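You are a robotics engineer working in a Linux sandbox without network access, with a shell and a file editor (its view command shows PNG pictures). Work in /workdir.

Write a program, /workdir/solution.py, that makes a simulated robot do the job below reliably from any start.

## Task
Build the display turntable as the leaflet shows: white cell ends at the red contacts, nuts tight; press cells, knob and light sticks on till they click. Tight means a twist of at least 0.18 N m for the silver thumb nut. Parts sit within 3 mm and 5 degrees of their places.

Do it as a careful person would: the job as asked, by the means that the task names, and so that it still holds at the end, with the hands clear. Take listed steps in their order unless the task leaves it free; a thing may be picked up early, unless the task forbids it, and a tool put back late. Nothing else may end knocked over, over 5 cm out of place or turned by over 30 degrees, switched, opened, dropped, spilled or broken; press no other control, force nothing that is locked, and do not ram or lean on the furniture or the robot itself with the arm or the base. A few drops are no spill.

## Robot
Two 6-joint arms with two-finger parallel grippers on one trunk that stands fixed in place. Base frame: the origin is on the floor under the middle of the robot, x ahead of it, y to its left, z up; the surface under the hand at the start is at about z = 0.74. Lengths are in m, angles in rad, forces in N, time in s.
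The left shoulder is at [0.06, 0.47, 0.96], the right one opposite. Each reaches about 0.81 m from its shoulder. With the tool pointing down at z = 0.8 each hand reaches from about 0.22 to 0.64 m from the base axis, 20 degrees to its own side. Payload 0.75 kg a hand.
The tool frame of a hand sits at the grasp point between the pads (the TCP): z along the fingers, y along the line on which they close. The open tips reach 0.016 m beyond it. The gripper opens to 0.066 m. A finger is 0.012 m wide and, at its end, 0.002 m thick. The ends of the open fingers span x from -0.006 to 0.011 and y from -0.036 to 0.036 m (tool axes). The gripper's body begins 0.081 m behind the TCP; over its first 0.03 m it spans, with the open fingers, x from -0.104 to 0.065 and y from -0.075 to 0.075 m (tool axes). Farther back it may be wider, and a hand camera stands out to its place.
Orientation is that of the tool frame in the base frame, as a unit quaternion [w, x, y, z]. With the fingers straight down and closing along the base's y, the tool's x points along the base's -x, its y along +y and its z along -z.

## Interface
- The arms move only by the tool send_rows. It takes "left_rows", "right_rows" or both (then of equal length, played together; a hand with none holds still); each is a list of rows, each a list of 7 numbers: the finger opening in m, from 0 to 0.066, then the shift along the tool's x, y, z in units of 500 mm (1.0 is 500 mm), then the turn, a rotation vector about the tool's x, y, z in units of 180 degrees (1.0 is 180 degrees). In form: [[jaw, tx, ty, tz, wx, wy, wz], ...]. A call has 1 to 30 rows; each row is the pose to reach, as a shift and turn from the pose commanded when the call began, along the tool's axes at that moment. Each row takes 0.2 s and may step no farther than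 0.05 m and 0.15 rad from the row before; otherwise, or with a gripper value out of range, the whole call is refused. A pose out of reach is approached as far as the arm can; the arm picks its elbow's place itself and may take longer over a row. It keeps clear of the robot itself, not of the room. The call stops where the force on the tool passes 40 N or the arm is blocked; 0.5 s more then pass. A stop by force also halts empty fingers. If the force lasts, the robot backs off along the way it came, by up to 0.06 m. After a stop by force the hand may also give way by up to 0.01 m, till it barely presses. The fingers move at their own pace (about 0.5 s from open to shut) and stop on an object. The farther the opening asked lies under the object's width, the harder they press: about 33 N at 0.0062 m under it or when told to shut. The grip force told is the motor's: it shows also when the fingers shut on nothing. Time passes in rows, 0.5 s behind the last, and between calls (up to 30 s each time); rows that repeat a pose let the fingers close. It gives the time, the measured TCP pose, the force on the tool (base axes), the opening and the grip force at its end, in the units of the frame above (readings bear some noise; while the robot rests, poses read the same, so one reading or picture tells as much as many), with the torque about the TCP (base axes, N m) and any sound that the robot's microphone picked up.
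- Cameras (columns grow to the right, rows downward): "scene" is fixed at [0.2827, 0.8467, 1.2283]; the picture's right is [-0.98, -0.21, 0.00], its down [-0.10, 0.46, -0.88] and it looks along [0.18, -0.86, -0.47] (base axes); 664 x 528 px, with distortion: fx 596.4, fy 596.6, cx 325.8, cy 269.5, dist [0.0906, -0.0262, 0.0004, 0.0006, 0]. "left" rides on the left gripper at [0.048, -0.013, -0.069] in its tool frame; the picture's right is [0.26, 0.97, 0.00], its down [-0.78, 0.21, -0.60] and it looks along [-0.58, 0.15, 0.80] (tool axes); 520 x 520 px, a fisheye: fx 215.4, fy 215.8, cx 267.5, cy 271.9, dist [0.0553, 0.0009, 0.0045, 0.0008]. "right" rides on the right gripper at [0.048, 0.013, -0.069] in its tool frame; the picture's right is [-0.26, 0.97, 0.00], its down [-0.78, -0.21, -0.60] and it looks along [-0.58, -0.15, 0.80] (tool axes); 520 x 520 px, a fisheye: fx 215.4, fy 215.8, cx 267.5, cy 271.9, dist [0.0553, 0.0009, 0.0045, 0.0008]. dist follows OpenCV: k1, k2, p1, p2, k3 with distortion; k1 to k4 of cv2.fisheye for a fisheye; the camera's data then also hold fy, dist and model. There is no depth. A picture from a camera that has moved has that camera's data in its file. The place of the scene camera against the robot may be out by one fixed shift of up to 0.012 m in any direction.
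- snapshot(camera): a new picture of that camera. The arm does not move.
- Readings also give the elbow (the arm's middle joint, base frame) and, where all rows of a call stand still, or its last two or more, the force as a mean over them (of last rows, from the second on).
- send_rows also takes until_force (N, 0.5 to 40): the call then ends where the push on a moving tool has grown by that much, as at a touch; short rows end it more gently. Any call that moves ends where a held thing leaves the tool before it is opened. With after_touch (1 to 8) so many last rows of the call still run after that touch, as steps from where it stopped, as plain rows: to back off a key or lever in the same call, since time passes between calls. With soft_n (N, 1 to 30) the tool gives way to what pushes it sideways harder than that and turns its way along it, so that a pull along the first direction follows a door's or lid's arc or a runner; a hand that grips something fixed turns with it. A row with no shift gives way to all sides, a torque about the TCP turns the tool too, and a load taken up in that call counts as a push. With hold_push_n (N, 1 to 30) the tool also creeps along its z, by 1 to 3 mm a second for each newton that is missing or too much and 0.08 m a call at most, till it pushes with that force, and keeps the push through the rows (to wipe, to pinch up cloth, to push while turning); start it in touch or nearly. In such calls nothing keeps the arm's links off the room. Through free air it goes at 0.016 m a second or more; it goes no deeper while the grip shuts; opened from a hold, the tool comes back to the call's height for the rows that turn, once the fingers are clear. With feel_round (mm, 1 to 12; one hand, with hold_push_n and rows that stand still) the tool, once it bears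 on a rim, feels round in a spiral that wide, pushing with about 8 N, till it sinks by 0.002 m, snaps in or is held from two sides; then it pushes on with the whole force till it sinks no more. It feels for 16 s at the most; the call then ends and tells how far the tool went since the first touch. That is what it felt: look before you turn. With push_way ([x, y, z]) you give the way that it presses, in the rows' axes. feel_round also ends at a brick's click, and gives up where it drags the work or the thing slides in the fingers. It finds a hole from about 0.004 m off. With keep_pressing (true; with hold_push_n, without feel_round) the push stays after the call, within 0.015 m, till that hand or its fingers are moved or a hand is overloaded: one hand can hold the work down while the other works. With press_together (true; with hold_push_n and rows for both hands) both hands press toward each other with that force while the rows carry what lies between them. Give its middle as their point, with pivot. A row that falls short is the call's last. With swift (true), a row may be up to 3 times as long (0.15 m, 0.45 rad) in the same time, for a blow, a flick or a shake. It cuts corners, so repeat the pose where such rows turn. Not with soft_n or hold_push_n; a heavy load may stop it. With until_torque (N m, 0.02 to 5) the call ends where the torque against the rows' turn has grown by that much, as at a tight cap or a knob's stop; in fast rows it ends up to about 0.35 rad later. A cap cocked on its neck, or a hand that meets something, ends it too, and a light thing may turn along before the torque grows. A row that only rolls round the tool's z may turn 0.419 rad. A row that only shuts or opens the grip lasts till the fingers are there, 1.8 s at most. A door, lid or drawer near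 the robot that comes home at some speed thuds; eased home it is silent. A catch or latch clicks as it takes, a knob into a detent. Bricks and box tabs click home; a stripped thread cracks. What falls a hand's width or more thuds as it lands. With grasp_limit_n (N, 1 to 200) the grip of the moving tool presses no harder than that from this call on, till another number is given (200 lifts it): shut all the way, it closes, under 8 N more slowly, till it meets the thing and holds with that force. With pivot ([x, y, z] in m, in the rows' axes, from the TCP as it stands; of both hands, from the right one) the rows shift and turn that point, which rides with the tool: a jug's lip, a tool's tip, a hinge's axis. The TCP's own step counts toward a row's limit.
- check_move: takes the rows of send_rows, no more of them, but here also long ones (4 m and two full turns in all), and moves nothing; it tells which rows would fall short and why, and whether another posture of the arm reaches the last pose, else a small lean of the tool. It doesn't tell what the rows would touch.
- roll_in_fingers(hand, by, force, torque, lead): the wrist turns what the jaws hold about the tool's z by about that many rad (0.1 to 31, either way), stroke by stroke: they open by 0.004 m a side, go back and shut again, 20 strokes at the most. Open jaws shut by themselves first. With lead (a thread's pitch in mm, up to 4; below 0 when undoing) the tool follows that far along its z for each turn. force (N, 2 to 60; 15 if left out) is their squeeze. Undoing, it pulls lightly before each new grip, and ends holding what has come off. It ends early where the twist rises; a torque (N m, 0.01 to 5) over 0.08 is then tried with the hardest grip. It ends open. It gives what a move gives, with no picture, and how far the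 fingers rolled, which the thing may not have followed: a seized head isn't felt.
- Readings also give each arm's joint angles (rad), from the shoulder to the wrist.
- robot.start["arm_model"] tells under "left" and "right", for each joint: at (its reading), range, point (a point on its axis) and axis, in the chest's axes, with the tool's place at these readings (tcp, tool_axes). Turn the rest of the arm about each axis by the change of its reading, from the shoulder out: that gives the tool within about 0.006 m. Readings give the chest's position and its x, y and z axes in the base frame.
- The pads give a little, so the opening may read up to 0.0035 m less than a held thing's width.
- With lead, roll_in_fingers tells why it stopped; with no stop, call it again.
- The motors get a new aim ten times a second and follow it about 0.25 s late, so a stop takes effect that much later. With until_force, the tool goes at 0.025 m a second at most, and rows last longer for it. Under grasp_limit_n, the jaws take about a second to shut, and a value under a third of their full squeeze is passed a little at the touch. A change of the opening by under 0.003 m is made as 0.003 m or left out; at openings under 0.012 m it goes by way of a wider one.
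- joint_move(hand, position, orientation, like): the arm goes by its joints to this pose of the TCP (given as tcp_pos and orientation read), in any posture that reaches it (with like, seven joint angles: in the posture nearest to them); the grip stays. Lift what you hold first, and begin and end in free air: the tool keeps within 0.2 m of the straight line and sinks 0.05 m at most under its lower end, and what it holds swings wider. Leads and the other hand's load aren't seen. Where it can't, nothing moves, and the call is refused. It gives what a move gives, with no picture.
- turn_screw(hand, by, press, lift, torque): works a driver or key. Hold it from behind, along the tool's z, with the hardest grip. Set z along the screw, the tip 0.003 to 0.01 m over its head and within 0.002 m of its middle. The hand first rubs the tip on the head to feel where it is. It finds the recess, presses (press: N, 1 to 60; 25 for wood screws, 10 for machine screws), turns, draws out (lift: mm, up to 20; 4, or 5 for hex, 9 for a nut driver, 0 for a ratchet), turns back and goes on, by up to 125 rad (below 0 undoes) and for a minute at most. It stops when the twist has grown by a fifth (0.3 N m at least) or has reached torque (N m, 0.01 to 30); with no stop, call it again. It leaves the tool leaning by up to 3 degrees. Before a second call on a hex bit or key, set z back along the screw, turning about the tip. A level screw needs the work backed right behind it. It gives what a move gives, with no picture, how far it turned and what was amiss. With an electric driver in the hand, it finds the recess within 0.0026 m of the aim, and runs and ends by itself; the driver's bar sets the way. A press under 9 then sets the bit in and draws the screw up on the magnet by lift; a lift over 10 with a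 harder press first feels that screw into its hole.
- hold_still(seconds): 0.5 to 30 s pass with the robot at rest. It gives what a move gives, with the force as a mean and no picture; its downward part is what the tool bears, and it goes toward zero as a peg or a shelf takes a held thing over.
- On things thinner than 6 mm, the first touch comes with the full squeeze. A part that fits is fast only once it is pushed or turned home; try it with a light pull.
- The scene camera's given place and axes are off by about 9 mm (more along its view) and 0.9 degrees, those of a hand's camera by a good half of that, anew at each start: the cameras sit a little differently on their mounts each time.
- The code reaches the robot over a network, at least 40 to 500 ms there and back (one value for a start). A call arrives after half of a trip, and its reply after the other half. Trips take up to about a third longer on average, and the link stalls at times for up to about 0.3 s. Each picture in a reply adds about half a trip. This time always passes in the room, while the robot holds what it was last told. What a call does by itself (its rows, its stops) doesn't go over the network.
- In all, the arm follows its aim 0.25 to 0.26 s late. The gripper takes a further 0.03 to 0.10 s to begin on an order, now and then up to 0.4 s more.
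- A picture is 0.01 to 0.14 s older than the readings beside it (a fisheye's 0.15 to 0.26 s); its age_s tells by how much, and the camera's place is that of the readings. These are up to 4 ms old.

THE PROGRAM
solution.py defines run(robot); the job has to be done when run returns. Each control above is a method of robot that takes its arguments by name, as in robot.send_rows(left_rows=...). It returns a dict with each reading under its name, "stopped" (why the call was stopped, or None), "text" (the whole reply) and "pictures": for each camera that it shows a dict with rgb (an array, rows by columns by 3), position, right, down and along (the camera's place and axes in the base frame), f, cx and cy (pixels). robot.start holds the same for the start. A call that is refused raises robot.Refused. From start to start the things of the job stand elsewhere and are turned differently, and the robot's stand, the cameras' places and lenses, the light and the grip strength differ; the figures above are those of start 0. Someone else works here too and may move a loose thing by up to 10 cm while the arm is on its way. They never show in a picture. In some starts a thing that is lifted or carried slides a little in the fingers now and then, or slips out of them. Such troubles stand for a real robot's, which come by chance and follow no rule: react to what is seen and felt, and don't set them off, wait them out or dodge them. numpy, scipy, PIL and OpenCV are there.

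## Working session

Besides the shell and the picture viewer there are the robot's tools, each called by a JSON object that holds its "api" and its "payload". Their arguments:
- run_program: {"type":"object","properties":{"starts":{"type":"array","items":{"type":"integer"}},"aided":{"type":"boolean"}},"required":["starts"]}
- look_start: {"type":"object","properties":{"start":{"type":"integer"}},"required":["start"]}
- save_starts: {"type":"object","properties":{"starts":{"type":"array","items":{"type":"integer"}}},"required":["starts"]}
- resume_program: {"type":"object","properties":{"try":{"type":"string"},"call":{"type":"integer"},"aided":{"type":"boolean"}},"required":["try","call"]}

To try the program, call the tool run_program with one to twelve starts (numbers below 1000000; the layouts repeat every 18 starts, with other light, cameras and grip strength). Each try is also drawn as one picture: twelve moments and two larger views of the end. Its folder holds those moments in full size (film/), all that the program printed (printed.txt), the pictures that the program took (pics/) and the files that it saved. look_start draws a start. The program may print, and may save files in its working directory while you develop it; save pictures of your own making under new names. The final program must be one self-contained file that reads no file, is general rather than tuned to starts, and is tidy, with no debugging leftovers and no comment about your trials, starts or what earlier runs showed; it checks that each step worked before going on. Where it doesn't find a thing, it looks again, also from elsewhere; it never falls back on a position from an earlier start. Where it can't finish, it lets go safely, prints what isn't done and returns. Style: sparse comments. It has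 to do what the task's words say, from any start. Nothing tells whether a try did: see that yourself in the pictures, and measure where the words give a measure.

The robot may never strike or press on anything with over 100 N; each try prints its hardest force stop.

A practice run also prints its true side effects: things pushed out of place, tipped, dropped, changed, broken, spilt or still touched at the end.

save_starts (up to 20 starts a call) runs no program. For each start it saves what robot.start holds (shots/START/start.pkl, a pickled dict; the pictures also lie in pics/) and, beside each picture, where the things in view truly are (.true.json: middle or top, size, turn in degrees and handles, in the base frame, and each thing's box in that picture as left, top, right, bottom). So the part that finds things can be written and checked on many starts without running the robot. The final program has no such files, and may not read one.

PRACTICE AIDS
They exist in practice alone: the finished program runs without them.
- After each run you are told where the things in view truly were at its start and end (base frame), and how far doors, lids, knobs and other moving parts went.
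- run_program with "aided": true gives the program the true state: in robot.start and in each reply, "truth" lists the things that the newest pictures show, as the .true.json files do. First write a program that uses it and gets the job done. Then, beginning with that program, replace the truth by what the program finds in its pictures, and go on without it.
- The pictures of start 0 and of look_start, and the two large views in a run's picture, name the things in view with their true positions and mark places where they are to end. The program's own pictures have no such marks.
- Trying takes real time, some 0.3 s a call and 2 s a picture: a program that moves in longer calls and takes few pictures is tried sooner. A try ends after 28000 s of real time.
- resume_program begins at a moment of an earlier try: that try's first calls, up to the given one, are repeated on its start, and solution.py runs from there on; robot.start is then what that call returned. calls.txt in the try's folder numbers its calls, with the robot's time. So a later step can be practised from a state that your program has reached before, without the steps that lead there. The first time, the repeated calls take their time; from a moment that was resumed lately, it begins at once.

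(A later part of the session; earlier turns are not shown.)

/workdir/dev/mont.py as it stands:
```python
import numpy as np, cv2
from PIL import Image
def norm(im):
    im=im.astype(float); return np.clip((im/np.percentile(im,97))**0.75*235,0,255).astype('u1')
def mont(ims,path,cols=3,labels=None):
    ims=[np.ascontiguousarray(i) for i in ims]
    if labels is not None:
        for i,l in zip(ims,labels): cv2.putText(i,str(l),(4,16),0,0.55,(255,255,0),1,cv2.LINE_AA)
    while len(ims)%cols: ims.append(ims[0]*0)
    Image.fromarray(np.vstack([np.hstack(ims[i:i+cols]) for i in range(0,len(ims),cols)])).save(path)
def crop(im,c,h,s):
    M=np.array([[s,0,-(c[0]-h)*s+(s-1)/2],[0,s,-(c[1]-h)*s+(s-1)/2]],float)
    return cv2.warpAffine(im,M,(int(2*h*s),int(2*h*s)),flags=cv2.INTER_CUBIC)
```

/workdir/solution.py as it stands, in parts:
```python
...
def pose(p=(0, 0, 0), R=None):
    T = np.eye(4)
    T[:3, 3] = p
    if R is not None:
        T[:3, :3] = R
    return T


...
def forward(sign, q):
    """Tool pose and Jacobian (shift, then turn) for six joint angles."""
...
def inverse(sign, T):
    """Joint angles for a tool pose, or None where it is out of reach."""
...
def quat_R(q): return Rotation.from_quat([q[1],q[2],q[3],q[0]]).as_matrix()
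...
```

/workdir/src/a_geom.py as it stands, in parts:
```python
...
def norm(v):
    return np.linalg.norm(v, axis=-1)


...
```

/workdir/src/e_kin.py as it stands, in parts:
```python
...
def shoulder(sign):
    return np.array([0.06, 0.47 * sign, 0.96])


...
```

```bash
cd /workdir; cat src/c_vision.py src/d_hand.py src/e_kin.py
```

```text
# ---------------------------------------------------------------- vision

CHROMA = np.array([[0.33, 0.34, 0.33], [0.9, -0.9, 0.0], [0.4, 0.4, -0.8]], np.float32)


class Lens:
    def __init__(self, picture):
        self.f = np.array([picture['f'], picture['fy']])
        self.c = np.array([picture['cx'], picture['cy']])
        self.k = np.array(picture['dist'], float)
        self.angles = np.linspace(0, 1.6, 400)
        self.radii = self.radius(self.angles)

    def radius(self, t):
        k, s = self.k, t * t
        return t * (1 + s * (k[0] + s * (k[1] + s * (k[2] + s * k[3]))))

    def project(self, X):
        r = norm(X[..., :2]) + 1e-12
        return X[..., :2] * (self.radius(np.arctan2(r, X[..., 2])) / r)[..., None] * self.f + self.c

    def rays(self, uv):
        xy = (np.asarray(uv, float) - self.c) / self.f
        t = np.interp(norm(xy), self.radii, self.angles)
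        return np.concatenate([unit(xy) * np.sin(t)[..., None], np.cos(t)[..., None]], -1)

    def flow(self, X, twists):
        """Pixel motion (n x 2 x k) of the points X under each twist."""
        step = twists[:3].T + np.cross(twists[3:].T, X[:, None])
        return (self.project(X[:, None] + 1e-3 * step) - self.project(X)[:, None]).transpose(0, 2, 1) * 1e3


def sample(image, uv):
    grid = uv.reshape(len(uv), -1, 2).astype(np.float32)
    out = cv2.remap(image, grid[..., 0], grid[..., 1], cv2.INTER_LINEAR, borderMode=cv2.BORDER_REPLICATE)
    return out.reshape(uv.shape[:-1] + image.shape[2:])


class Edges:
    """Points on a body's outline with their picture normals and the colour step expected across them."""

    def __init__(self, points, normals, steps):
        self.points, self.normals, self.steps = points, normals, steps

    def __len__(self):
        return len(self.points)

    def only(self, keep):
        return Edges(self.points[keep], self.normals[keep], self.steps[keep])


class View:
    """One picture of a hand camera. Poses handed to it are in the camera's frame."""

    def __init__(self, picture, blockers=()):
        self.rgb = picture['rgb'].astype(np.float32)
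        self.lens = Lens(picture)
        self.blockers = blockers
        self.image = cv2.GaussianBlur(self.rgb, (0, 0), 0.6) @ CHROMA.T
        self.level = cv2.GaussianBlur(self.image[..., 0], (0, 0), 3) + 8
        self.slopes = {}

    def clear(self, rays):
        """Which rays lie inside the image circle and pass the fingers."""
        uv = self.lens.project(rays)
        ok = (rays[..., 2] > 0.43) & (uv > 4).all(-1) & (uv < np.array(self.rgb.shape[1::-1]) - 5).all(-1)
        for planes in self.blockers:
            slope = rays @ planes[:, :3].T
            t = -planes[:, 3] / np.where(np.abs(slope) < 1e-9, 1e-9, slope)
            enter, leave = np.where(slope < 0, t, 0).max(-1), np.where(slope >= 0, t, 9).min(-1)
            ok &= enter >= leave
        return ok

    def colours(self, rays, scene):
        depth, colour = np.full(len(rays), 9.0), np.tile(FLOOR, (len(rays), 1))
        for body, T in scene:
            d, c = body.cast(inv(T)[:3, 3], rays @ T[:3, :3])
            colour[d < depth] = c[d < depth]
            depth = np.minimum(d, depth)
        return depth, colour

    def edges(self, body, T, others=()):
        P, tangent = body.outline(inv(T)[:3, 3])[:2]
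        X = apply(T, P)
        uv = self.lens.project(X)
        along = self.lens.project(apply(T, P + 1e-4 * tangent)) - uv
        normals = unit(along[:, ::-1] * [1, -1])
        index = np.flatnonzero(self.clear(unit(X)) & (norm(along) * norm(X) > 0.005))
        scene = [(body, T), *others]
        depth, _ = self.colours(unit(X[index]), scene)
        index = index[depth > norm(X[index]) - 0.4 * MM]
        rays = self.lens.rays(uv[index, None] + normals[index, None] * np.array([-2.0, -0.5, 0.5, 2.0])[:, None])
        colour = self.colours(rays.reshape(-1, 3), scene)[1].reshape(-1, 4, 3) @ CHROMA.T
        steps = (colour[:, 2] - colour[:, 1]) / (colour[:, 1:3, 0].mean(1, keepdims=True) + 0.05)
        muddle = norm(colour[:, 0] - colour[:, 1]) + norm(colour[:, 3] - colour[:, 2])
        good = (norm(steps) > 0.15) & (muddle < 0.5 * norm(colour[:, 2] - colour[:, 1]))
        found = Edges(P[index], normals[index], steps).only(good)
        found.index = index[good]
        return found

    def search(self, edges, T, twists):
        """Coarse search: the multiple of the twists that lays most edge points on picture edges."""
        rng = np.random.default_rng(len(edges))
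        edges = edges.only(rng.permutation(len(edges))[:260])
        X = apply(T, edges.points)
        uv, flow = self.lens.project(X), self.lens.flow(X, twists)
        axes = np.linalg.svd(flow.reshape(-1, flow.shape[2]), full_matrices=False)[2][:6].T
        flow = flow @ axes
        reach = np.sqrt((flow ** 2).sum(1).mean(0))
        mean, spread = np.zeros(len(reach)), np.eye(len(reach)) * 1.3
        for blur in (4, 4, 2.5, 2.5, 1.5, 1.5):
            if blur > 0.8 * reach.max():
                continue
            z = mean + rng.standard_normal((700, len(reach))) @ spread.T
            at = uv[:, None] + (flow @ z.T).transpose(0, 2, 1)
            slope = sum(np.einsum('nhc,nc->nh', sample(g, at), unit(edges.steps)) * edges.normals[:, [i]]
                        for i, g in enumerate(self.gradient(blur)))
            match = np.clip(slope / (0.3 * np.minimum(norm(edges.steps), 1))[:, None], -0.2, 1).mean(0)
            best = z[np.argsort(0.002 * (z ** 2).sum(1) - match)[:30]]
            mean = best[:8].mean(0)
            floor = np.diag(np.minimum(0.4 * blur / (reach + 1e-9), 1) ** 2)
            spread = np.linalg.cholesky(np.cov(best.T).reshape(floor.shape) * 0.7 + floor)
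        return axes @ mean

    def gradient(self, blur):
        if blur not in self.slopes:
            soft = cv2.GaussianBlur(self.image, (0, 0), blur)
            level = cv2.GaussianBlur(self.level, (0, 0), blur)[..., None]
            self.slopes[blur] = [np.gradient(soft, axis=a) * (2.5 * np.hypot(blur, 1)) / level for a in (1, 0)]
        return self.slopes[blur]

    def offsets(self, edges, uv, reach):
        """Distance along each normal to the best picture edge, and how clear that edge is (0 to 1)."""
        s = np.arange(-reach - 1.5, reach + 1.6, 0.5)
        line = uv[:, None] + edges.normals[:, None] * s[:, None]
        side = (edges.normals[:, ::-1] * [1, -1])[:, None]
        profile = sum(sample(self.image, line + k * side) for k in (-1, 0, 1)) / 3
        profile = np.einsum('nsc,nc->ns', profile, unit(edges.steps)) / sample(self.level, uv)[:, None]
        slope, s = profile[:, 4:] - profile[:, :-4], s[2:-2]
        slope = slope / (0.35 * np.minimum(norm(edges.steps), 1))[:, None]
        low, mid, high = slope[:, :-2], slope[:, 1:-1], slope[:, 2:]
        peak = np.where((mid >= low) & (mid > high), np.clip(mid, 0, 1.5), 0)
        pick = np.arange(len(uv)), (peak * np.exp(-0.5 * (s[1:-1] / reach) ** 2)).argmax(1)
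        fine = 0.25 * (low - high)[pick] / np.minimum((low - 2 * mid + high)[pick], -1e-6)
        return s[1:-1][pick[1]] + np.clip(fine, -0.5, 0.5), np.clip(peak[pick] * 1.5 - 0.4, 0, 1)

    def fit(self, outline, T, twists):
        """Moves T within the twists until outline(T) lies on the picture's edges."""
        start, z, miss = T, np.zeros(twists.shape[1]), Fit(T, 0.0, 0, twists)
        edges = outline(T)
        if len(edges) < 12:
            return miss
        if np.median(norm(norm(self.lens.flow(apply(T, edges.points), twists)))) > 2.5:
            z = self.search(edges, T, twists)
        for k, reach in enumerate((4, 3, 2, 2, 1.5, 1.5)):
            T = twisted(twists @ z, start)
            if k in (0, 3):
                edges = outline(T)
                if len(edges) < 12:
                    return miss
            X = apply(T, edges.points)
            gap, clear = self.offsets(edges, self.lens.project(X), reach)
            J = np.einsum('na,nak->nk', edges.normals, self.lens.flow(X, twists))
            dz = np.zeros_like(z)
            for scale in (0.6, 0.4, 0.3):
                weight = clear / (1 + ((gap - J @ dz) / (scale * reach)) ** 2) ** 2 * min(2.0, 400 / len(edges))
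                H = J.T @ (J * weight[:, None]) + np.eye(len(z))
                dz = np.linalg.solve(H, J.T @ (weight * gap) - z)
            z = z + dz
        score = np.mean(clear * (np.abs(gap - J @ dz) < 0.9))
        return Fit(twisted(twists @ z, start), score, len(edges), twists @ np.linalg.cholesky(np.linalg.inv(H)))

    def fit_body(self, body, T, twists, others=()):
        return self.fit(lambda at: self.edges(body, at, others), T, twists)


class Fit:
    """A fitted pose, the share of its edge points that were seen, their number and its remaining doubt."""

    def __init__(self, T, score, count, doubt):
        self.T, self.score, self.count, self.doubt = T, score, count, doubt

    def doubt_at(self, point):
        return np.linalg.norm(self.doubt[:3].T + np.cross(self.doubt[3:].T, point))


# ---------------------------------------------------------------- the hand in its own camera

# Corners of a finger in mm: along the tool's x, outward from the pad, along the tool's z.
TIP_NEAR, TIP_FAR, ROOT_FAR, KNUCKLE = (8.06, 0.72, 19.5), (-1.92, 0.29, 18.5), (-27.75, 7.25, -55), (20, 27.4, -41)
FINGER_WEDGE = [TIP_NEAR, TIP_FAR, ROOT_FAR, KNUCKLE, (23, 6, -55), (-24, 27.4, -41), (-28, 28, -80), (23, 6, -80)]
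FINGER_HEEL = [(x, 27 + 13 * np.cos(a), -44 + 13 * np.sin(a)) for x in (-24, 22) for a in np.arange(-1, 2.1, 0.5)]
FINGER_HEEL += [(x, y, -85) for x in (-28, 23) for y in (8, 36)]


def nominal_mount(sign):
    axes = [[0.2562 * sign, 0.9666, 0], [-0.7757, 0.2056 * sign, -0.5967], [-0.5768, 0.1528 * sign, 0.8025]]
    return pose([0.048, -0.013 * sign, -0.069], rot(rotvec(np.array(axes).T)))


def finger_points(corners, jaw, side):
    return (np.array(corners) * MM + [0, jaw / 2, 0]) * [1, side, 1]


def finger_blockers(mount, jaw):
    hulls = [ConvexHull(apply(inv(mount), finger_points(part, jaw, side))).equations
             for part in (FINGER_WEDGE, FINGER_HEEL) for side in (-1, 1)]
    return [np.unique(h.round(5), axis=0) - [0, 0, 0, 0.9 * MM] for h in hulls]


def finger_edges(lens, jaw, T):
    points, normals = [], []
    for side in (-1, 1):
        near, far, root, knuckle = finger_points([TIP_NEAR, TIP_FAR, ROOT_FAR, KNUCKLE], jaw, side)
        for a, b, t, out in ((near, far, np.linspace(0.2, 0.8, 10), -1), (far, root, np.linspace(0.05, 0.7, 25), -1),
                             (near, knuckle, np.linspace(0.06, 0.45, 20), 1)):
            P = a + np.outer(t, b - a)
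            along = lens.project(apply(T, P + 1e-3 * (b - a))) - lens.project(apply(T, P))
            points.append(P)
            normals.append(unit(along[:, ::-1] * [1, -1]) * side * out)
    return Edges(np.vstack(points), np.vstack(normals), np.tile([0.9, 0, 0], (110, 1)))


def measure_mount(view, sign, jaw):
    """The camera's true pose in the tool frame, from the outline of the open fingers."""
    doubt = freedom(np.eye(4), np.array([3.5, 3.5, 6]) * MM, 0.35 * DEG)
    found = view.fit(lambda T: finger_edges(view.lens, jaw, T), inv(nominal_mount(sign)), doubt)
    return inv(found.T), found.score


# ---------------------------------------------------------------- arm kinematics

UPPER_ARM = np.array([0.0595, 0.0, 0.3])
FOREARM, HAND = 0.3, 0.2
JOINT_LOW = np.array([-3.0, -1.75, 0.3, -3.0, -1.8, -3.0])
JOINT_HIGH = np.array([3.0, 1.2, 3.05, 3.0, 2.15, 3.0])
TOOL_DOWN = np.diag([-1.0, 1.0, -1.0])


def shoulder(sign):
    return np.array([0.06, 0.47 * sign, 0.96])


def forward(sign, q):
    """Tool pose and Jacobian (shift, then turn) for six joint angles."""
    R, p, axes, points = np.eye(3), shoulder(sign), [], []
    spin, bend = -sign * UP, np.array([0.0, 1.0, 0.0])
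    links = ((spin, 0 * UP), (bend, UPPER_ARM), (bend, FOREARM * UP), (spin, 0 * UP), (bend, HAND * UP), (spin, 0 * UP))
    for angle, (axis, link) in zip(q, links):
        axes.append(R @ axis)
        points.append(p)
        R = R @ rot(axis * angle)
        p = p + R @ link
    return pose(p, R), np.vstack([np.cross(axes, p - np.array(points)).T, np.array(axes).T])


def inverse(sign, T):
    """Joint angles for a tool pose, or None where it is out of reach."""
    w = T[:3, 3] - HAND * T[:3, 2] - shoulder(sign)
    upper = norm(UPPER_ARM)
    cosine = (w @ w - upper ** 2 - FOREARM ** 2) / (2 * upper * FOREARM)
    if abs(cosine) > 1:
        return None
    bend, crank, heading = np.arccos(cosine), np.arctan2(UPPER_ARM[0], UPPER_ARM[2]), np.arctan2(w[1], w[0])
    lift = np.arctan2(norm(w[:2]), w[2]) - np.arctan2(FOREARM * np.sin(bend), upper + FOREARM * cosine)
    M = (rot_z(heading) @ rot_y(lift + bend)).T @ T[:3, :3]
    return np.array([-sign * heading, lift - crank, bend + crank, -sign * np.arctan2(M[1, 2], M[0, 2]),
                     np.arccos(np.clip(M[2, 2], -1, 1)), -sign * np.arctan2(M[2, 1], -M[2, 0])])
```

```bash
cd /workdir; cat dev/env.py dev/ba.py dev/kit0.py dev/arm0.py; cat solution.py | head -150
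```

```text
import sys,glob,pickle
sys.path.insert(0,'/workdir/dev')
for _f in sorted(glob.glob('/workdir/src/[a-y]_*.py')): exec(compile(open(_f).read(),_f,'exec'))
from mont import mont,crop
from mont import norm as bright
np.set_printoptions(precision=2,suppress=True,linewidth=200)
def quat_R(q): return Rotation.from_quat([q[1],q[2],q[3],q[0]]).as_matrix()
def overlay(view,items,c=(267,265),h=130,s=2):
    im=crop(bright(view.rgb),c,h,s)
    for e,T in items:
        if not len(e): continue
        uv=view.lens.project(apply(T,e.points)); gap,cl=view.offsets(e,uv,1.5)
        for p,g,k in zip(uv,gap,cl):
            q=(p-np.array(c)+h)*s+(s-1)/2
            cv2.circle(im,(int(q[0]*16),int(q[1]*16)),int(16*(0.6 if s<3 else 1.0)),(0,255,0) if (k>0.3 and abs(g)<0.9) else (255,0,0),-1,cv2.LINE_AA,4)
    return im
from env import *
exec(open('/workdir/dev/kit0.py').read())
def cam_pose(c): return pose(c['position'],rot(rotvec(np.array([c['right'],c['down'],c['along']]).T)))
FV,FX=pickle.load(open('/workdir/dev/fingers.pkl','rb'))
def true_mount(s,side):
    x=FX[s,side]*1e-3; return inv(pose(x[:3],rot(x[3:]))@inv(nominal_mount(1 if side=='left' else -1)))
def mkview(s,side,c,jaw=0.066): return View(c,finger_blockers(true_mount(s,side),jaw))
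def bundle(build,g0,views,Ts,others,rounds=4,sig=2.0,fixed=(),locks=None):
    g=dict(g0); names=[k for k in g if k not in fixed]; n=len(names)
    for r in range(rounds):
        body=build(g); var=[build({**g,k:g[k]+0.1}) for k in names]
        H=np.eye(n)/sig**2*0.25; b=np.array([g0[k]-g[k] for k in names])/sig**2*0.25; sc=[]
        for i,v in enumerate(views):
            fr=freedom(Ts[i],2*MM,0.7*DEG) if locks is None else locks(i,Ts[i])
            f=v.fit_body(body,Ts[i],fr*(1 if r else 1),others(i,Ts[i])); Ts[i]=T=f.T; sc.append(f.score); v.slopes={}
            e=v.edges(body,T,others(i,T))
            if len(e)<12: continue
            marks=body.outline(inv(T)[:3,3])[2][e.index]; k=marks[:,0].astype(int)
            X=apply(T,e.points); uv=v.lens.project(X); reach=3 if r<rounds//2 else 1.5; gap,cl=v.offsets(e,uv,reach)
            Jp=np.einsum('na,nak->nk',e.normals,v.lens.flow(X,fr))
            Jg=np.array([((v.lens.project(apply(T,m.lo[k]+(m.hi-m.lo)[k]*marks[:,1:4]))-uv)*e.normals).sum(1)/0.1 for m in var]).T
            w=cl/(1+(gap/(0.6*reach))**2)**2
            A=Jp.T@(Jp*w[:,None])+np.eye(Jp.shape[1])*0.25; B=Jg.T@(Jp*w[:,None]); Ai=np.linalg.inv(A)
            H+=Jg.T@(Jg*w[:,None])-B@Ai@B.T; b+=Jg.T@(w*gap)-B@Ai@(Jp.T@(w*gap))
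        d=np.linalg.solve(H,b)
        for k,x in zip(names,d): g[k]+=x
        print('round',r,'score',np.mean(sc).round(3),np.min(sc).round(3),'step',np.abs(d).max().round(2))
    sd=np.sqrt(np.diag(np.linalg.inv(H)))*0.5
    print(', '.join(f"{k}={g[k]:.2f}"+('?' if s>0.4 else '') for k,s in zip(names,sd)))
    return g
WOOD=(0.80,0.72,0.56); PLATE=(0.40,0.43,0.47); STEEL=(0.48,0.48,0.48); BLACK=(0.10,0.10,0.10); RED=(0.65,0.12,0.10); WHITE=(0.9,0.9,0.86); PLY=(0.80,0.62,0.38); BLUETRAY=(0.22,0.33,0.45); GREYTRAY=(0.36,0.36,0.37); HOLE=(0.12,0.09,0.06)
def base_model(g):
    P=[box(-105,105,-85,85,0,g['t'],PLATE),box(-g['lx'],g['lx'],g['ly0'],g['ly1'],g['t'],g['t']+0.2,WHITE)]
    for sx in (-1,1):
        for sy in (-1,1): P+=[rod(sx*g['px'],sy*g['py'],g['pr'],g['t'],g['ph'],STEEL),rod(sx*g['px'],sy*g['py'],g['sr'],g['ph'],g['sh'],STEEL)]
    for x,y in ((g['ox'],g['oy']),(g['bx'],g['by']),(g['gx'],g['gy'])): P+=[rod(x,y,g['gr'],g['t'],g['gh'],STEEL),rod(x,y,g['gsr'],g['gh'],g['gsh'],STEEL)]
    mx,my,a,b,w,h=g['mx'],g['my'],g['ma'],g['mb'],g['mw'],g['mh']
    for s in (-1,1):
        P+=[box(mx-a-w,mx+a+w,my+s*b,my+s*(b+w),g['t'],h,BLACK)]+[box(mx+k*a,mx+k*(a+w),my+s*g['ml'],my+s*b,g['t'],h,BLACK) for k in (-1,1)]
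    for y in (g['cy0'],g['cy1']):
        x=g['cx']
        P+=[box(x-g['bl'],x+g['bl'],y-g['bw'],y+g['bw'],g['t'],g['bh'],BLACK),box(x+g['r0'],x+g['r1'],y-g['rw'],y+g['rw'],g['t'],g['rh'],RED),box(x-g['r0'],x-g['r1'],y-g['rw'],y+g['rw'],g['t'],g['rh'],BLACK)]
        P+=[box(x+i*g['k0'],x+i*g['k1'],y+j*g['kw0'],y+j*g['kw1'],g['t'],g['kh'],BLACK) for i in (-1,1) for j in (-1,1)]
    return Body(*P)
BASE0=dict(t=3,lx=35,ly0=-80,ly1=-66,px=91,py=69,pr=7,ph=42,sr=3,sh=59,ox=0,oy=0,bx=25,by=40,gx=60,gy=44,gr=6,gh=22,gsr=2.5,gsh=38,mx=70,my=-4,ma=15,mb=30,mw=3,mh=11,ml=12,cy0=-23,cy1=23,cx=-70,bl=23,bw=7,bh=6,r0=26,r1=29,rw=8,rh=25,k0=15,k1=21,kw0=13,kw1=15,kh=20)
def deck_model(g):
    t=g['t']; P=[box(-105,105,-85,85,0,t,PLY)]
    P+=[rod(sx*g['px'],sy*g['py'],g['hr'],t,t+0.05,HOLE) for sx in (-1,1) for sy in (-1,1)]
    P+=[rod(0,0,g['br'],t,g['bh'],BLACK),box(-g['sx'],g['sx'],g['sy0'],g['sy1'],t,g['sh'],BLACK)]
    for s in (-1,1):
        P+=[rod(s*g['lx'],g['ly'],g['lr'],t,g['lh'],BLACK),rod(s*g['lx'],g['ly'],g['lsr'],g['lh'],g['lsh'],STEEL)]
        r,a,b,w,h=g['wr'],g['wa'],g['wb'],g['ww'],g['wh']
        for k in (-1,1):
            P+=[box(s*r+k*a,s*r+k*(a+w),-b-w,b+w,t,h,BLACK),box(s*r-a,s*r+a,k*b,k*(b+w),t,h,BLACK),box(-b-w,b+w,s*r+k*a,s*r+k*(a+w),t,h,BLACK),box(k*b,k*(b+w),s*r-a,s*r+a,t,h,BLACK)]
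    P+=[rod(g['kx'],g['ky'],g['kr'],t,g['kh'],STEEL),rod(g['kx'],g['ky'],g['ksr'],g['kh'],g['ksh'],STEEL)]
    return Body(*P)
DECK0=dict(t=4,px=91,py=69,hr=3.5,br=14,bh=16,sx=58,sy0=71,sy1=82,sh=16,lx=86,ly=0,lr=8.5,lh=8,lsr=4,lsh=16,wr=44,wa=9,wb=8,ww=2.5,wh=8,kx=40,ky=-69,kr=7,kh=7,ksr=3,ksh=16)
TABLE=Body(box(-900,900,-900,900,-20,0,WOOD)); TRAYB=Body(box(-170,110,-150,150,-20,0,BLUETRAY))

import pickle
def quat_R(q): return Rotation.from_quat([q[1],q[2],q[3],q[0]]).as_matrix()
class Arm0:
    def __init__(s,robot,side):
        s.robot,s.side,s.sign=robot,side,1 if side=='left' else -1
        s.read(robot.start); s.cmd=s.T.copy(); s.qc=s.q.copy(); s.jaw=0.066
    def read(s,o):
        k=s.side; s.o=o; s.T=pose(o[k+'_tcp_pos'],quat_R(o[k+'_orientation'])); s.q=inverse(s.sign,s.T)
        s.F=np.array(o[k+'_wrist_force']); s.M=np.array(o[k+'_wrist_torque']); s.w=o[k+'_grip_width']; s.g=o[k+'_grasp_force']
    def send(s,qs,jaw=None,**kw):
        if jaw is not None: s.jaw=jaw
        for i in range(0,len(qs),30):
            Ts=[forward(s.sign,q)[0] for q in qs[i:i+30]]; rows=[]
            for T in Ts:
                D=inv(s.cmd)@T; rows.append([float(x) for x in (s.jaw,*(D[:3,3]/0.5),*(rotvec(D[:3,:3])/np.pi))])
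            o=s.robot.send_rows(**{s.side+'_rows':rows},**kw); s.read(o); s.cmd=Ts[-1]; s.qc=np.array(qs[i:i+30][-1])
            if o['stopped'] or 'out of reach' in o['text']: print('STOP',o['stopped'],[l for l in o['text'].split('\n') if not l.startswith(('left_','right_','chest'))]); break
        return o
    def ramp(s,a,b,step=0.04,turn=0.12):
        d=forward(s.sign,(a+b)/2)[1]@(b-a); n=int(np.ceil(max(norm(d[:3])/step,norm(d[3:])/turn,np.abs(b-a).max()/turn,1e-3)))
        return [a+(b-a)*(i+1)/n for i in range(n)]
    def go(s,q,hold=1,**kw): return s.send(s.ramp(s.qc,q)+[q]*hold,**kw)
    def at(s,p,tilt=0,spin=0):
        d=np.array(p)-shoulder(s.sign); return pose(p,rot_z(np.arctan2(d[1],d[0]))@rot_y(-tilt)@TOOL_DOWN@rot_z(spin))
    def state(s,**kw): return dict(side=s.side,qc=s.qc.copy(),q=s.q.copy(),T=s.T.copy(),F=s.F,M=s.M,w=s.w,g=s.g,t=s.o['t'],**kw)
import cv2
import numpy as np
from scipy.spatial import ConvexHull
from scipy.spatial.transform import Rotation

MM = 1e-3
DEG = np.pi / 180
UP = np.array([0.0, 0.0, 1.0])


class Trouble(Exception):
    """A step that cannot be finished."""


# ---------------------------------------------------------------- geometry

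def rot(v):
    return Rotation.from_rotvec(np.array(v, float)).as_matrix()


def rotvec(R):
    return Rotation.from_matrix(R).as_rotvec()


def rot_y(a):
    return rot([0, a, 0])


def rot_z(a):
    return rot([0, 0, a])


def pose(p=(0, 0, 0), R=None):
    T = np.eye(4)
    T[:3, 3] = p
    if R is not None:
        T[:3, :3] = R
    return T


def inv(T):
    return pose(-T[:3, :3].T @ T[:3, 3], T[:3, :3].T)


def apply(T, P):
    return np.asarray(P) @ T[:3, :3].T + T[:3, 3]


def norm(v):
    return np.linalg.norm(v, axis=-1)


def unit(v):
    return v / (norm(v)[..., None] + 1e-12)


def wrap(a, period=2 * np.pi):
    return (a + period / 2) % period - period / 2


def yaw_of(T):
    return np.arctan2(T[1, 0], T[0, 0])


def lean_of(T):
    return np.arccos(np.clip(T[2, 2], -1, 1))


def freedom(T, shift, turn):
    """Twists (6 x 6) of one standard deviation along and about the axes of frame T."""
    R, p = T[:3, :3], T[:3, 3]
    turns = R * (np.ones(3) * turn)
    return np.block([[R * (np.ones(3) * shift), np.cross(p, turns.T).T], [np.zeros((3, 3)), turns]])


def twisted(twist, T):
    """Frame T moved by a small twist, turning about its own origin."""
    p = T[:3, 3]
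    return pose(p + twist[:3] + np.cross(twist[3:], p), rot(twist[3:]) @ T[:3, :3])


# ---------------------------------------------------------------- arm kinematics

UPPER_ARM = np.array([0.0595, 0.0, 0.3])
FOREARM, HAND = 0.3, 0.2
JOINT_LOW = np.array([-3.0, -1.75, 0.3, -3.0, -1.8, -3.0])
JOINT_HIGH = np.array([3.0, 1.2, 3.05, 3.0, 2.15, 3.0])
TOOL_DOWN = np.diag([-1.0, 1.0, -1.0])


def shoulder(sign):
    return np.array([0.06, 0.47 * sign, 0.96])


def forward(sign, q):
    """Tool pose and Jacobian (shift, then turn) for six joint angles."""
    R, p, axes, points = np.eye(3), shoulder(sign), [], []
    spin, bend = -sign * UP, np.array([0.0, 1.0, 0.0])
    links = ((spin, 0 * UP), (bend, UPPER_ARM), (bend, FOREARM * UP), (spin, 0 * UP), (bend, HAND * UP), (spin, 0 * UP))
    for angle, (axis, link) in zip(q, links):
        axes.append(R @ axis)
        points.append(p)
        R = R @ rot(axis * angle)
        p = p + R @ link
    return pose(p, R), np.vstack([np.cross(axes, p - np.array(points)).T, np.array(axes).T])


def inverse(sign, T):
    """Joint angles for a tool pose, or None where it is out of reach."""
    w = T[:3, 3] - HAND * T[:3, 2] - shoulder(sign)
    upper = norm(UPPER_ARM)
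    cosine = (w @ w - upper ** 2 - FOREARM ** 2) / (2 * upper * FOREARM)
    if abs(cosine) > 1:
        return None
    bend, crank, heading = np.arccos(cosine), np.arctan2(UPPER_ARM[0], UPPER_ARM[2]), np.arctan2(w[1], w[0])
    lift = np.arctan2(norm(w[:2]), w[2]) - np.arctan2(FOREARM * np.sin(bend), upper + FOREARM * cosine)
    M = (rot_z(heading) @ rot_y(lift + bend)).T @ T[:3, :3]
    return np.array([-sign * heading, lift - crank, bend + crank, -sign * np.arctan2(M[1, 2], M[0, 2]),
                     np.arccos(np.clip(M[2, 2], -1, 1)), -sign * np.arctan2(M[2, 1], -M[2, 0])])

import pickle
def quat_R(q): return Rotation.from_quat([q[1],q[2],q[3],q[0]]).as_matrix()
class Arm0:
    def __init__(s,robot,side):
        s.robot,s.side,s.sign=robot,side,1 if side=='left' else -1
        s.read(robot.start); s.cmd=s.T.copy(); s.qc=s.q.copy(); s.jaw=0.066
    def read(s,o):
        k=s.side; s.o=o; s.T=pose(o[k+'_tcp_pos'],quat_R(o[k+'_orientation'])); s.q=inverse(s.sign,s.T)
        s.F=np.array(o[k+'_wrist_force']); s.M=np.array(o[k+'_wrist_torque']); s.w=o[k+'_grip_width']; s.g=o[k+'_grasp_force']
    def send(s,qs,jaw=None,**kw):
        if jaw is not None: s.jaw=jaw
        for i in range(0,len(qs),30):
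            Ts=[forward(s.sign,q)[0] for q in qs[i:i+30]]; rows=[]
            for T in Ts:
                D=inv(s.cmd)@T; rows.append([float(x) for x in (s.jaw,*(D[:3,3]/0.5),*(rotvec(D[:3,:3])/np.pi))])
            o=s.robot.send_rows(**{s.side+'_rows':rows},**kw); s.read(o); s.cmd=Ts[-1]; s.qc=np.array(qs[i:i+30][-1])
            if o['stopped'] or 'out of reach' in o['text']: print('STOP',o['stopped'],[l for l in o['text'].split('\n') if not l.startswith(('left_','right_','chest'))]); break
        return o
    def ramp(s,a,b,step=0.04,turn=0.12):
        d=forward(s.sign,(a+b)/2)[1]@(b-a); n=int(np.ceil(max(norm(d[:3])/step,norm(d[3:])/turn,np.abs(b-a).max()/turn,1e-3)))
        return [a+(b-a)*(i+1)/n for i in range(n)]
    def go(s,q,hold=1,**kw): return s.send(s.ramp(s.qc,q)+[q]*hold,**kw)
    def at(s,p,tilt=0,spin=0):
        d=np.array(p)-shoulder(s.sign); return pose(p,rot_z(np.arctan2(d[1],d[0]))@rot_y(-tilt)@TOOL_DOWN@rot_z(spin))
    def state(s,**kw): return dict(side=s.side,qc=s.qc.copy(),q=s.q.copy(),T=s.T.copy(),F=s.F,M=s.M,w=s.w,g=s.g,t=s.o['t'],**kw)
def run(robot):
    L=Arm0(robot,'left'); R=Arm0(robot,'right'); mv=[]; log=[]
    tr={t['name']:t for t in robot.start['truth']}; B=np.array(tr['turntable base']['centre'])
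    def snap(A,name):
        o=robot.snapshot(camera=A.side); log.append(A.state(name=name,pic=o['pictures'][A.side],truth=o['truth']))
```

```bash
cd /workdir; ls runs; ls start0/pics; cat dev/mont.py dev/truths.py dev/ba_base.py; cat shots/0/pics/*scene*.true.json | head -c 5000
```

```text
002_start1
003_start0
004_start11
004_start14
005_start14
006_start2
006_start3
006_start7
008_start2
008_start3
000_left.json
000_left.png
000_right.json
000_right.png
000_scene.json
000_scene.png
import numpy as np, cv2
from PIL import Image
def norm(im):
    im=im.astype(float); return np.clip((im/np.percentile(im,97))**0.75*235,0,255).astype('u1')
def mont(ims,path,cols=3,labels=None):
    ims=[np.ascontiguousarray(i) for i in ims]
    if labels is not None:
        for i,l in zip(ims,labels): cv2.putText(i,str(l),(4,16),0,0.55,(255,255,0),1,cv2.LINE_AA)
    while len(ims)%cols: ims.append(ims[0]*0)
    Image.fromarray(np.vstack([np.hstack(ims[i:i+cols]) for i in range(0,len(ims),cols)])).save(path)
def crop(im,c,h,s):
    M=np.array([[s,0,-(c[0]-h)*s+(s-1)/2],[0,s,-(c[1]-h)*s+(s-1)/2]],float)
    return cv2.warpAffine(im,M,(int(2*h*s),int(2*h*s)),flags=cv2.INTER_CUBIC)
import json,glob,sys
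for s in range(18):
    seen={}
    for c in ['scene','right','left']:
        d=json.load(open(f'shots/{s}/pics/000_{c}.true.json'))
        for t in d['things']:
            seen[(t['name'],tuple(t['centre']))]=t
    print('==',s)
    for k in sorted(seen):
        t=seen[k]; print('  ',t['name'],t['centre'],t['size'],t['yaw'],t['tilt'],t['foot_top_z'],{a:b for a,b in t.items() if a not in('name','centre','size','yaw','tilt','foot_top_z','box')} or '')
from ba import *
import time
items=[]
l=pickle.load(open('/workdir/runs/005_start14/log.pkl','rb'))
items+=[(14,o) for o in l if o['name']=='base']
for s in (3,7,2):
    log,mv=pickle.load(open(f'/workdir/runs/006_start{s}/log.pkl','rb')); items+=[(s,log[10]),(s,log[20]),(s,log[-1]),(s,log[-12])]
views=[];Ts=[]; body=base_model(BASE0); t0=time.time()
for s,o in items:
    c=o['pictures'][o['side']]; v=mkview(s,o['side'],c)
    tr=[t for t in o['truth'] if t['name']=='turntable base'][0]
    T=inv(cam_pose(c))@pose([*tr['centre'][:2],0.74],rot_z(tr['yaw']*DEG))
    f=v.fit_body(body,T,freedom(np.eye(4),7*MM,2.5*DEG),[(TABLE,T)]); v.slopes={}
    D=f.T@inv(T); print(s,o['side'],round(f.score,2),f.count,D[:3,3]*1e3,rotvec(D[:3,:3])/DEG); views.append(v); Ts.append(f.T)
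print('time',(time.time()-t0)/len(items))
g=bundle(base_model,BASE0,views,Ts,lambda i,T:[(TABLE,T)],rounds=8,sig=3)
pickle.dump(g,open('/workdir/dev/base_g.pkl','wb'))
body=base_model(g)
mont([overlay(views[i],[(views[i].edges(body,Ts[i],[(TABLE,Ts[i])]),Ts[i])],(267,260),120,2.3) for i in (5,7,8,10,13,16)],'/workdir/dev/m1.png')
{"time_s": 0.0, "things": [{"name": "turntable base", "centre": [0.47, 0.033, 0.77], "size": [0.21, 0.17, 0.06], "yaw": -87.0, "tilt": 0, "foot_top_z": [0.74, 0.799], "box": [263, 230, 387, 329]}, {"name": "gear motor", "centre": [0.435, -0.25, 0.757], "size": [0.058, 0.028, 0.026], "yaw": 0.0, "tilt": 0, "foot_top_z": [0.744, 0.77], "box": [361, 206, 391, 223]}, {"name": "green gear", "centre": [0.51, -0.172, 0.754], "size": [0.041, 0.041, 0.02], "yaw": -90.0, "tilt": 0, "foot_top_z": [0.744, 0.764], "box": [319, 221, 343, 237]}, {"name": "blue gear", "centre": [0.435, -0.172, 0.754], "size": [0.029, 0.029, 0.02], "yaw": -90.0, "tilt": 0, "foot_top_z": [0.744, 0.764], "box": [361, 227, 378, 240]}, {"name": "orange gear", "centre": [0.593, -0.172, 0.768], "size": [0.059, 0.059, 0.048], "yaw": -90.0, "tilt": 0, "foot_top_z": [0.744, 0.791], "box": [273, 206, 305, 236]}, {"name": "plywood deck", "centre": [0.516, 0.316, 0.763], "size": [0.21, 0.17, 0.017], "yaw": -92.0, "tilt": 0, "foot_top_z": [0.755, 0.772], "box": [134, 331, 333, 472]}, {"name": "red wheel", "centre": [0.354, 0.411, 0.751], "size": [0.014, 0.014, 0.016], "yaw": -92.0, "tilt": 90, "foot_top_z": [0.744, 0.758], "box": [358, 468, 376, 484]}, {"name": "red wheel", "centre": [0.352, 0.351, 0.751], "size": [0.014, 0.014, 0.016], "yaw": -92.0, "tilt": 90, "foot_top_z": [0.744, 0.758], "box": [368, 426, 384, 442]}, {"name": "red wheel", "centre": [0.35, 0.291, 0.751], "size": [0.014, 0.014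, 0.016], "yaw": -92.0, "tilt": 90, "foot_top_z": [0.744, 0.758], "box": [377, 392, 392, 406]}, {"name": "red wheel", "centre": [0.348, 0.231, 0.751], "size": [0.014, 0.014, 0.016], "yaw": -92.0, "tilt": 90, "foot_top_z": [0.744, 0.758], "box": [385, 362, 399, 374]}, {"name": "round platter", "centre": [0.562, -0.329, 0.767], "size": [0.126, 0.126, 0.024], "yaw": 91.0, "tilt": 0, "foot_top_z": [0.755, 0.779], "box": [293, 181, 351, 207]}, {"name": "green backdrop", "centre": [0.634, 0.313, 0.794], "size": [0.11, 0.004, 0.1], "yaw": -92.0, "tilt": 0, "foot_top_z": [0.744, 0.844], "box": [117, 295, 178, 415]}, {"name": "round cell", "centre": [0.354, -0.205, 0.757], "size": [0.05, 0.026, 0.026], "yaw": -90.0, "tilt": 5, "foot_top_z": [0.743, 0.771], "box": [407, 215, 422, 237]}, {"name": "round cell", "centre": [0.354, -0.305, 0.757], "size": [0.05, 0.026, 0.026], "yaw": -90.0, "tilt": 5, "foot_top_z": [0.743, 0.771], "box": [412, 197, 426, 216]}, {"name": "silver thumb nut", "centre": [0.398, 0.41, 0.752], "size": [0.026, 0.026, 0.016], "yaw": -92.0, "tilt": 0, "foot_top_z": [0.744, 0.76], "box": [311, 453, 336, 479]}, {"name": "silver thumb nut", "centre": [0.397, 0.35, 0.752], "size": [0.026, 0.026, 0.016], "yaw": -92.0, "tilt": 0, "foot_top_z": [0.744, 0.76], "box": [325, 414, 349, 437]}]}
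```

View /workdir/start0/pics/000_scene.png

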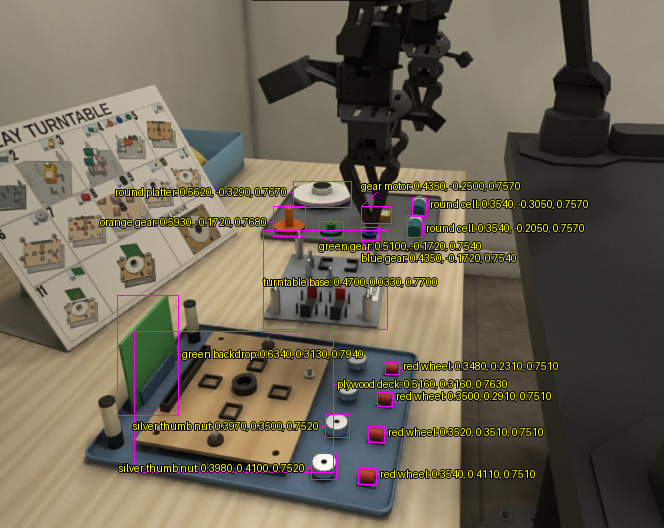

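```bash
cd /workdir; cat > dev/t1.py <<'E'
from ba import *
import json
st=pickle.load(open('/workdir/shots/3/start.pkl','rb'))
print({k:v for k,v in st.items() if k not in('pictures','text','arm_model','truth')})
print([ (j['range']) for j in st['arm_model']['left']['joints']] if 'joints' in st['arm_model']['left'] else st['arm_model']['left'].keys())
for s in range(18):
    seen={}
    for c in ['scene','right','left']:
        for t in json.load(open(f'/workdir/shots/{s}/pics/000_{c}.true.json'))['things']: seen[(t['name'],tuple(t['centre']))]=t
    out=f'{s:2d}'
    for nm,sg in (('turntable base',0),('gear motor',-1),('orange gear',-1),('round platter',-1),('plywood deck',1),('green backdrop',1)):
        t=[v for k,v in seen.items() if k[0]==nm]
        if not t: out+=' | '+nm[-6:]+' ?'; continue
        t=t[0]; c=np.array(t['centre'])
        r=lambda sg: norm((c-shoulder(sg))[:2])
        out+=f" | {nm[-5:]} {c[0]:.2f},{c[1]:+.2f}"+(f" y{t['yaw']:+4.0f}" if nm[-4:] in('base','otor','deck') else '')+(f" t{t['tilt']}" if nm[-3:]=='ter' else '')+(f" r{r(sg):.2f}" if sg else f" L{r(1):.2f} R{r(-1):.2f}")
    print(out)
E
cd dev; python t1.py
```

```text
{'stopped': None, 't': 0.0, 'left_tcp_pos': [0.3839, 0.3335, 1.0662], 'left_orientation': [-0.009, 0.001, 1.0, 0.004], 'left_wrist_force': [0.1, -0.2, -0.4], 'left_wrist_torque': [0.02, -0.01, -0.03], 'left_grip_width': 0.0661, 'left_grasp_force': 0.0, 'left_joint angles': [0.4, -0.014, 0.0, 1.566, -0.002, 1.607, 0.396], 'left_elbow': [0.1111, 0.448, 1.261], 'right_tcp_pos': [0.3439, -0.0745, 1.0134], 'right_orientation': [-0.007, -0.004, 1.0, -0.009], 'right_wrist_force': [0.0, -0.5, 0.2], 'right_wrist_torque': [-0.07, -0.01, -0.03], 'right_grip_width': 0.0661, 'right_grasp_force': 0.1, 'right_joint angles': [0.948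, 0.482, 0.0, 1.04, 0.0, 1.642, 0.941], 'right_elbow': [0.1721, -0.3142, 1.1981], 'chest position': [0.0001, 0.0, 0.96], 'chest axes': [[1.0, 0.0004, 0.0], [-0.0004, 1.0, 0.0], [0.0, 0.0, 1.0]]}
dict_keys(['at', 'range', 'point', 'axis', 'slides', 'tcp', 'tool_axes'])
 0 |  base 0.47,+0.03 y -87 L0.60 R0.65 | motor 0.43,-0.25 y  +0 r0.43 |  gear 0.59,-0.17 r0.61 | atter 0.56,-0.33 t0 r0.52 |  deck 0.52,+0.32 y -92 r0.48 | kdrop 0.63,+0.31 r0.60
 1 |  base 0.56,+0.07 y-103 L0.64 R0.73 | motor 0.48,-0.20 y  +0 r0.50 |  gear 0.64,-0.12 r0.68 | atter 0.67,-0.30 t3 r0.63 |  deck 0.56,+0.36 y -90 r0.51 | kdrop 0.67,+0.36 r0.62
 2 |  base 0.43,+0.03 y +14 L0.57 R0.62 | motor 0.40,-0.25 y  -2 r0.40 |  gear 0.56,-0.17 r0.58 | atter 0.59,-0.35 t4 r0.54 |  deck 0.46,+0.32 y -92 r0.43 | kdrop 0.57,+0.31 r0.54
 3 |  base 0.40,+0.08 y -39 L0.52 R0.65 | motor 0.42,-0.20 y +98 r0.45 |  gear 0.54,-0.12 r0.60 | atter 0.54,-0.24 t0 r0.53 |  deck 0.45,+0.37 y -89 r0.41 | kdrop 0.57,+0.37 r0.52
 4 |  base 0.51,+0.02 y-178 L0.63 R0.67 | motor 0.49,-0.34 y-145 r0.45 |  gear 0.60,-0.22 r0.60 | atter 0.66,-0.37 t10 r0.61 |  deck 0.51,+0.27 y -90 r0.49 | kdrop 0.62,+0.27 r0.60
 5 |  base 0.51,+0.03 y +20 L0.63 R0.67 | motor 0.55,-0.25 y-179 r0.54 |  gear 0.67,-0.17 r0.68 | atter 0.69,-0.32 t4 r0.65 |  deck 0.56,+0.32 y -90 r0.52 | kdrop 0.67,+0.32 r0.63
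 6 |  base 0.49,+0.08 y-160 L0.58 R0.70 | motor 0.44,-0.19 y -83 r0.47 |  gear 0.61,-0.12 r0.65 | atter 0.66,-0.27 t10 r0.63 |  deck 0.51,+0.36 y -90 r0.46 | kdrop 0.62,+0.36 r0.57
 7 |  base 0.41,+0.07 y +27 L0.53 R0.64 | motor 0.40,-0.19 y +62 r0.44 |  gear 0.54,-0.12 r0.60 | atter 0.52,-0.24 t0 r0.52 |  deck 0.46,+0.36 y -90 r0.42 | kdrop 0.58,+0.36 r0.53
 8 |  base 0.47,-0.01 y-168 L0.63 R0.62 | motor 0.43,-0.30 y  +0 r0.41 |  gear 0.59,-0.22 r0.59 | atter 0.60,-0.36 t3 r0.55 |  deck 0.50,+0.27 y -87 r0.49 | kdrop 0.62,+0.27 r0.59
 9 |  base 0.46,+0.08 y+116 L0.56 R0.68 | motor 0.45,-0.21 y -92 r0.47 |  gear 0.59,-0.12 r0.64 | atter 0.58,-0.29 t3 r0.55 |  deck 0.51,+0.36 y -90 r0.46 | kdrop 0.62,+0.36 r0.57
10 |  base 0.50,+0.07 y +78 L0.60 R0.70 | motor 0.49,-0.20 y  +1 r0.51 |  gear 0.65,-0.12 r0.68 | atter 0.62,-0.28 t0 r0.60 |  deck 0.55,+0.37 y -83 r0.50 | kdrop 0.66,+0.38 r0.61
11 |  base 0.41,-0.07 y+144 L0.64 R0.53 | motor 0.39,-0.35 y  -1 r0.35 |  gear 0.55,-0.27 r0.53 | atter 0.57,-0.49 t11 r0.51 |  deck 0.46,+0.21 y -90 r0.47 | kdrop 0.57,+0.21 r0.57
12 |  base 0.49,+0.03 y +93 L0.61 R0.66 | motor 0.42,-0.27 y-101 r0.41 |  gear 0.59,-0.17 r0.61 | atter 0.62,-0.32 t4 r0.58 |  deck 0.52,+0.32 y -91 r0.48 | kdrop 0.64,+0.31 r0.60
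13 |  base 0.41,-0.07 y-159 L0.64 R0.54 | motor 0.43,-0.39 y+115 r0.38 |  gear 0.56,-0.27 r0.54 | atter 0.61,-0.42 t9 r0.56 |  deck 0.46,+0.21 y -90 r0.47 | kdrop 0.57,+0.21 r0.57
14 |  base 0.45,+0.13 y-114 L0.52 R0.71 | motor 0.39,-0.15 y  +0 r0.46 |  gear 0.54,-0.07 r0.63 | atter 0.55,-0.21 t3 r0.55 |  deck 0.48,+0.41 y -91 r0.42 | kdrop 0.59,+0.41 r0.54
15 |  base 0.57,+0.03 y +31 L0.67 R0.71 | motor 0.48,-0.25 y  +0 r0.48 |  gear 0.64,-0.17 r0.65 | atter 0.70,-0.35 t10 r0.65 |  deck 0.56,+0.32 y -90 r0.52 | kdrop 0.67,+0.32 r0.63
16 |  base 0.48,-0.03 y+150 L0.65 R0.61 | motor 0.40,-0.29 y +29 r0.39 |  gear 0.53,-0.22 r0.54 | atter 0.58,-0.42 t0 r0.52 |  deck 0.46,+0.27 y -90 r0.45 | kdrop 0.57,+0.27 r0.55
17 |  base 0.53,+0.04 y -63 L0.64 R0.69 | motor 0.43,-0.25 y  +0 r0.43 |  gear 0.59,-0.17 r0.61 | atter 0.62,-0.35 t3 r0.57 |  deck 0.51,+0.32 y -90 r0.47 | kdrop 0.62,+0.32 r0.58
```

```bash
cd /workdir/dev; cat > t1.py <<'E'
from ba import *
st=pickle.load(open('/workdir/shots/3/start.pkl','rb'))
print(st['arm_model']['left']['range'])
for s in (0,3,5,9,20,31):
    st=pickle.load(open(f'/workdir/shots/{s}/start.pkl','rb'))
    for side,sg in (('left',1),('right',-1)):
        j=np.array(st[side+'_joint angles'])[[0,1,3,4,5,6]]
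        T=pose(st[side+'_tcp_pos'],quat_R(st[side+'_orientation']))
        print(s,side,(inverse(sg,T)-j)*1e3,(forward(sg,j)[0][:3,3]-T[:3,3])*1e3)
log,mv=pickle.load(open('/workdir/runs/008_start3/log.pkl','rb'))
print(len(mv),mv[0].keys())
from collections import Counter
print(Counter([m.get('tag',m.get('name')) for m in mv]))
E
python t1.py; sed -n 150,200p ../solution.py
```

```text
[[-3.05433, 3.05433], [-1.81514, 1.22173], [0.0, 0.0], [0.03491, 3.10669], [-3.05433, 3.05433], [-1.8326, 2.19911], [-3.05433, 3.05433]]
0 left [-1.57 -0.09 -0.54 -0.19  0.09  0.47] [-0.42 -0.46 -0.19]
0 right [ 0.05  1.52 -4.18 -0.23  3.18  1.29] [-0.12 -0.14 -0.48]
3 left [-0.93  0.6   0.23  1.6   1.46  1.05] [ 0.25 -0.11  0.27]
3 right [-0.11 -0.01 -1.57  0.78  1.96 -1.06] [ 0.14  0.02 -0.48]
5 left [ 0.67 -0.25 -0.93  1.66  1.07 -0.53] [ 0.31  0.52 -0.38]
5 right [ 2.17 -0.62  0.06 -2.96  0.49  1.11] [ 0.42 -0.06 -0.26]
9 left [ 0.64 -1.2   0.97 -0.4  -0.43  1.81] [ 0.24  0.13 -0.18]
9 right [-0.32 -0.44  0.12 -2.58 -0.74  0.6 ] [-0.63  0.23 -0.17]
20 left [ 0.43 -1.33 -1.14  0.24 -0.2   2.27] [-0.03  0.28 -0.81]
20 right [ 0.09  1.88 -3.3  -0.27  1.42  1.09] [-0.27 -0.36 -0.06]
31 left [ 1.35  0.28 -3.31 -3.46  2.94  3.19] [-0.13 -0.06 -0.87]
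31 right [ 0.59 -0.77  0.22  0.9  -1.29 -0.46] [ 0.08 -0.45 -0.26]
59 dict_keys(['side', 'qc', 'q', 'T', 'F', 'M', 'w', 'g', 't', 'tag', 'd'])
Counter({'band': 32, 'dither': 20, 'press': 7})
        o=robot.snapshot(camera=A.side); log.append(A.state(name=name,pic=o['pictures'][A.side],truth=o['truth']))
    for A in (L,R): A.go(inverse(A.sign,A.at([0.3,0.4*A.sign,0.98])))
    for A in (L,R):
        for r,z,tilt in [(0.3,0.9,0),(0.4,0.9,0),(0.5,0.9,0),(0.56,0.87,0),(0.5,0.87,0.4),(0.58,0.87,0.4),(0.65,0.87,0.4),(0.45,1.0,0)]:
            q=inverse(A.sign,A.at(shoulder(A.sign)*[1,1,0]+[r*np.cos(0.8),-A.sign*r*np.sin(0.8),z],tilt))
            for s in (1,-1):
                d=s*np.array([1,-1,1,1,-1,1])*np.array([.025,.045,.035,.03,.03,.03]); d[2]*=1
                A.go(q+d,hold=2); A.send([q+d*k for k in (0.75,0.5,0.25,0,0)]); mv.append(A.state(tag='band',d=-d))
        # dither test above the base
        d=B[:2]-shoulder(A.sign)[:2]; D=norm(d); tilt=0 if A.sign>0 else 0.35
        p0=np.array([*(shoulder(A.sign)[:2]+d/D*min(D,0.555+0.2*np.sin(tilt))),0.845]); q0=inverse(A.sign,A.at(p0,tilt))
        rng=np.random.default_rng(1); band=np.array([6.5,15,9,8,7,8])*1e-3
        for k in range(10):
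            q=q0+rng.normal(size=6)*0.004
            A.go(q+rng.normal(size=6)*0.015)
            A.send([q+band*a*(-1)**i for i,a in enumerate(np.linspace(1.4,0.6,8)) for _ in range(2)]+[q]); mv.append(A.state(tag='dither'))
            snap(A,'dither')
        for j in (0.055,0.045,0.066):
            A.send([A.qc]*3,jaw=j); snap(A,'finger')
        A.go(inverse(A.sign,A.at([0.3,0.4*A.sign,0.98])))
    # press on the table
    A=L; p=np.array([B[0]+0.0,tr['plywood deck']['centre'][1]+0.2,0.8]); p[0]=0.58
    A.go(inverse(1,A.at(p+[0,0,0.1])),jaw=0.0); 
    for z in [0.8,0.775,0.765,0.755,0.745,0.735,0.72,0.70,0.68,0.66]:
        p[2]=z; o=A.go(inverse(1,A.at(p)),hold=3); mv.append(A.state(tag='press')); print(z,A.T[:3,3],A.F,A.M)
        if z in (0.8,0.755,0.72,0.68): snap(A,'press')
        if o['stopped']: break
    p[2]=0.85; A.go(inverse(1,A.at(p)))
    pickle.dump((log,mv),open('log.pkl','wb'))
```

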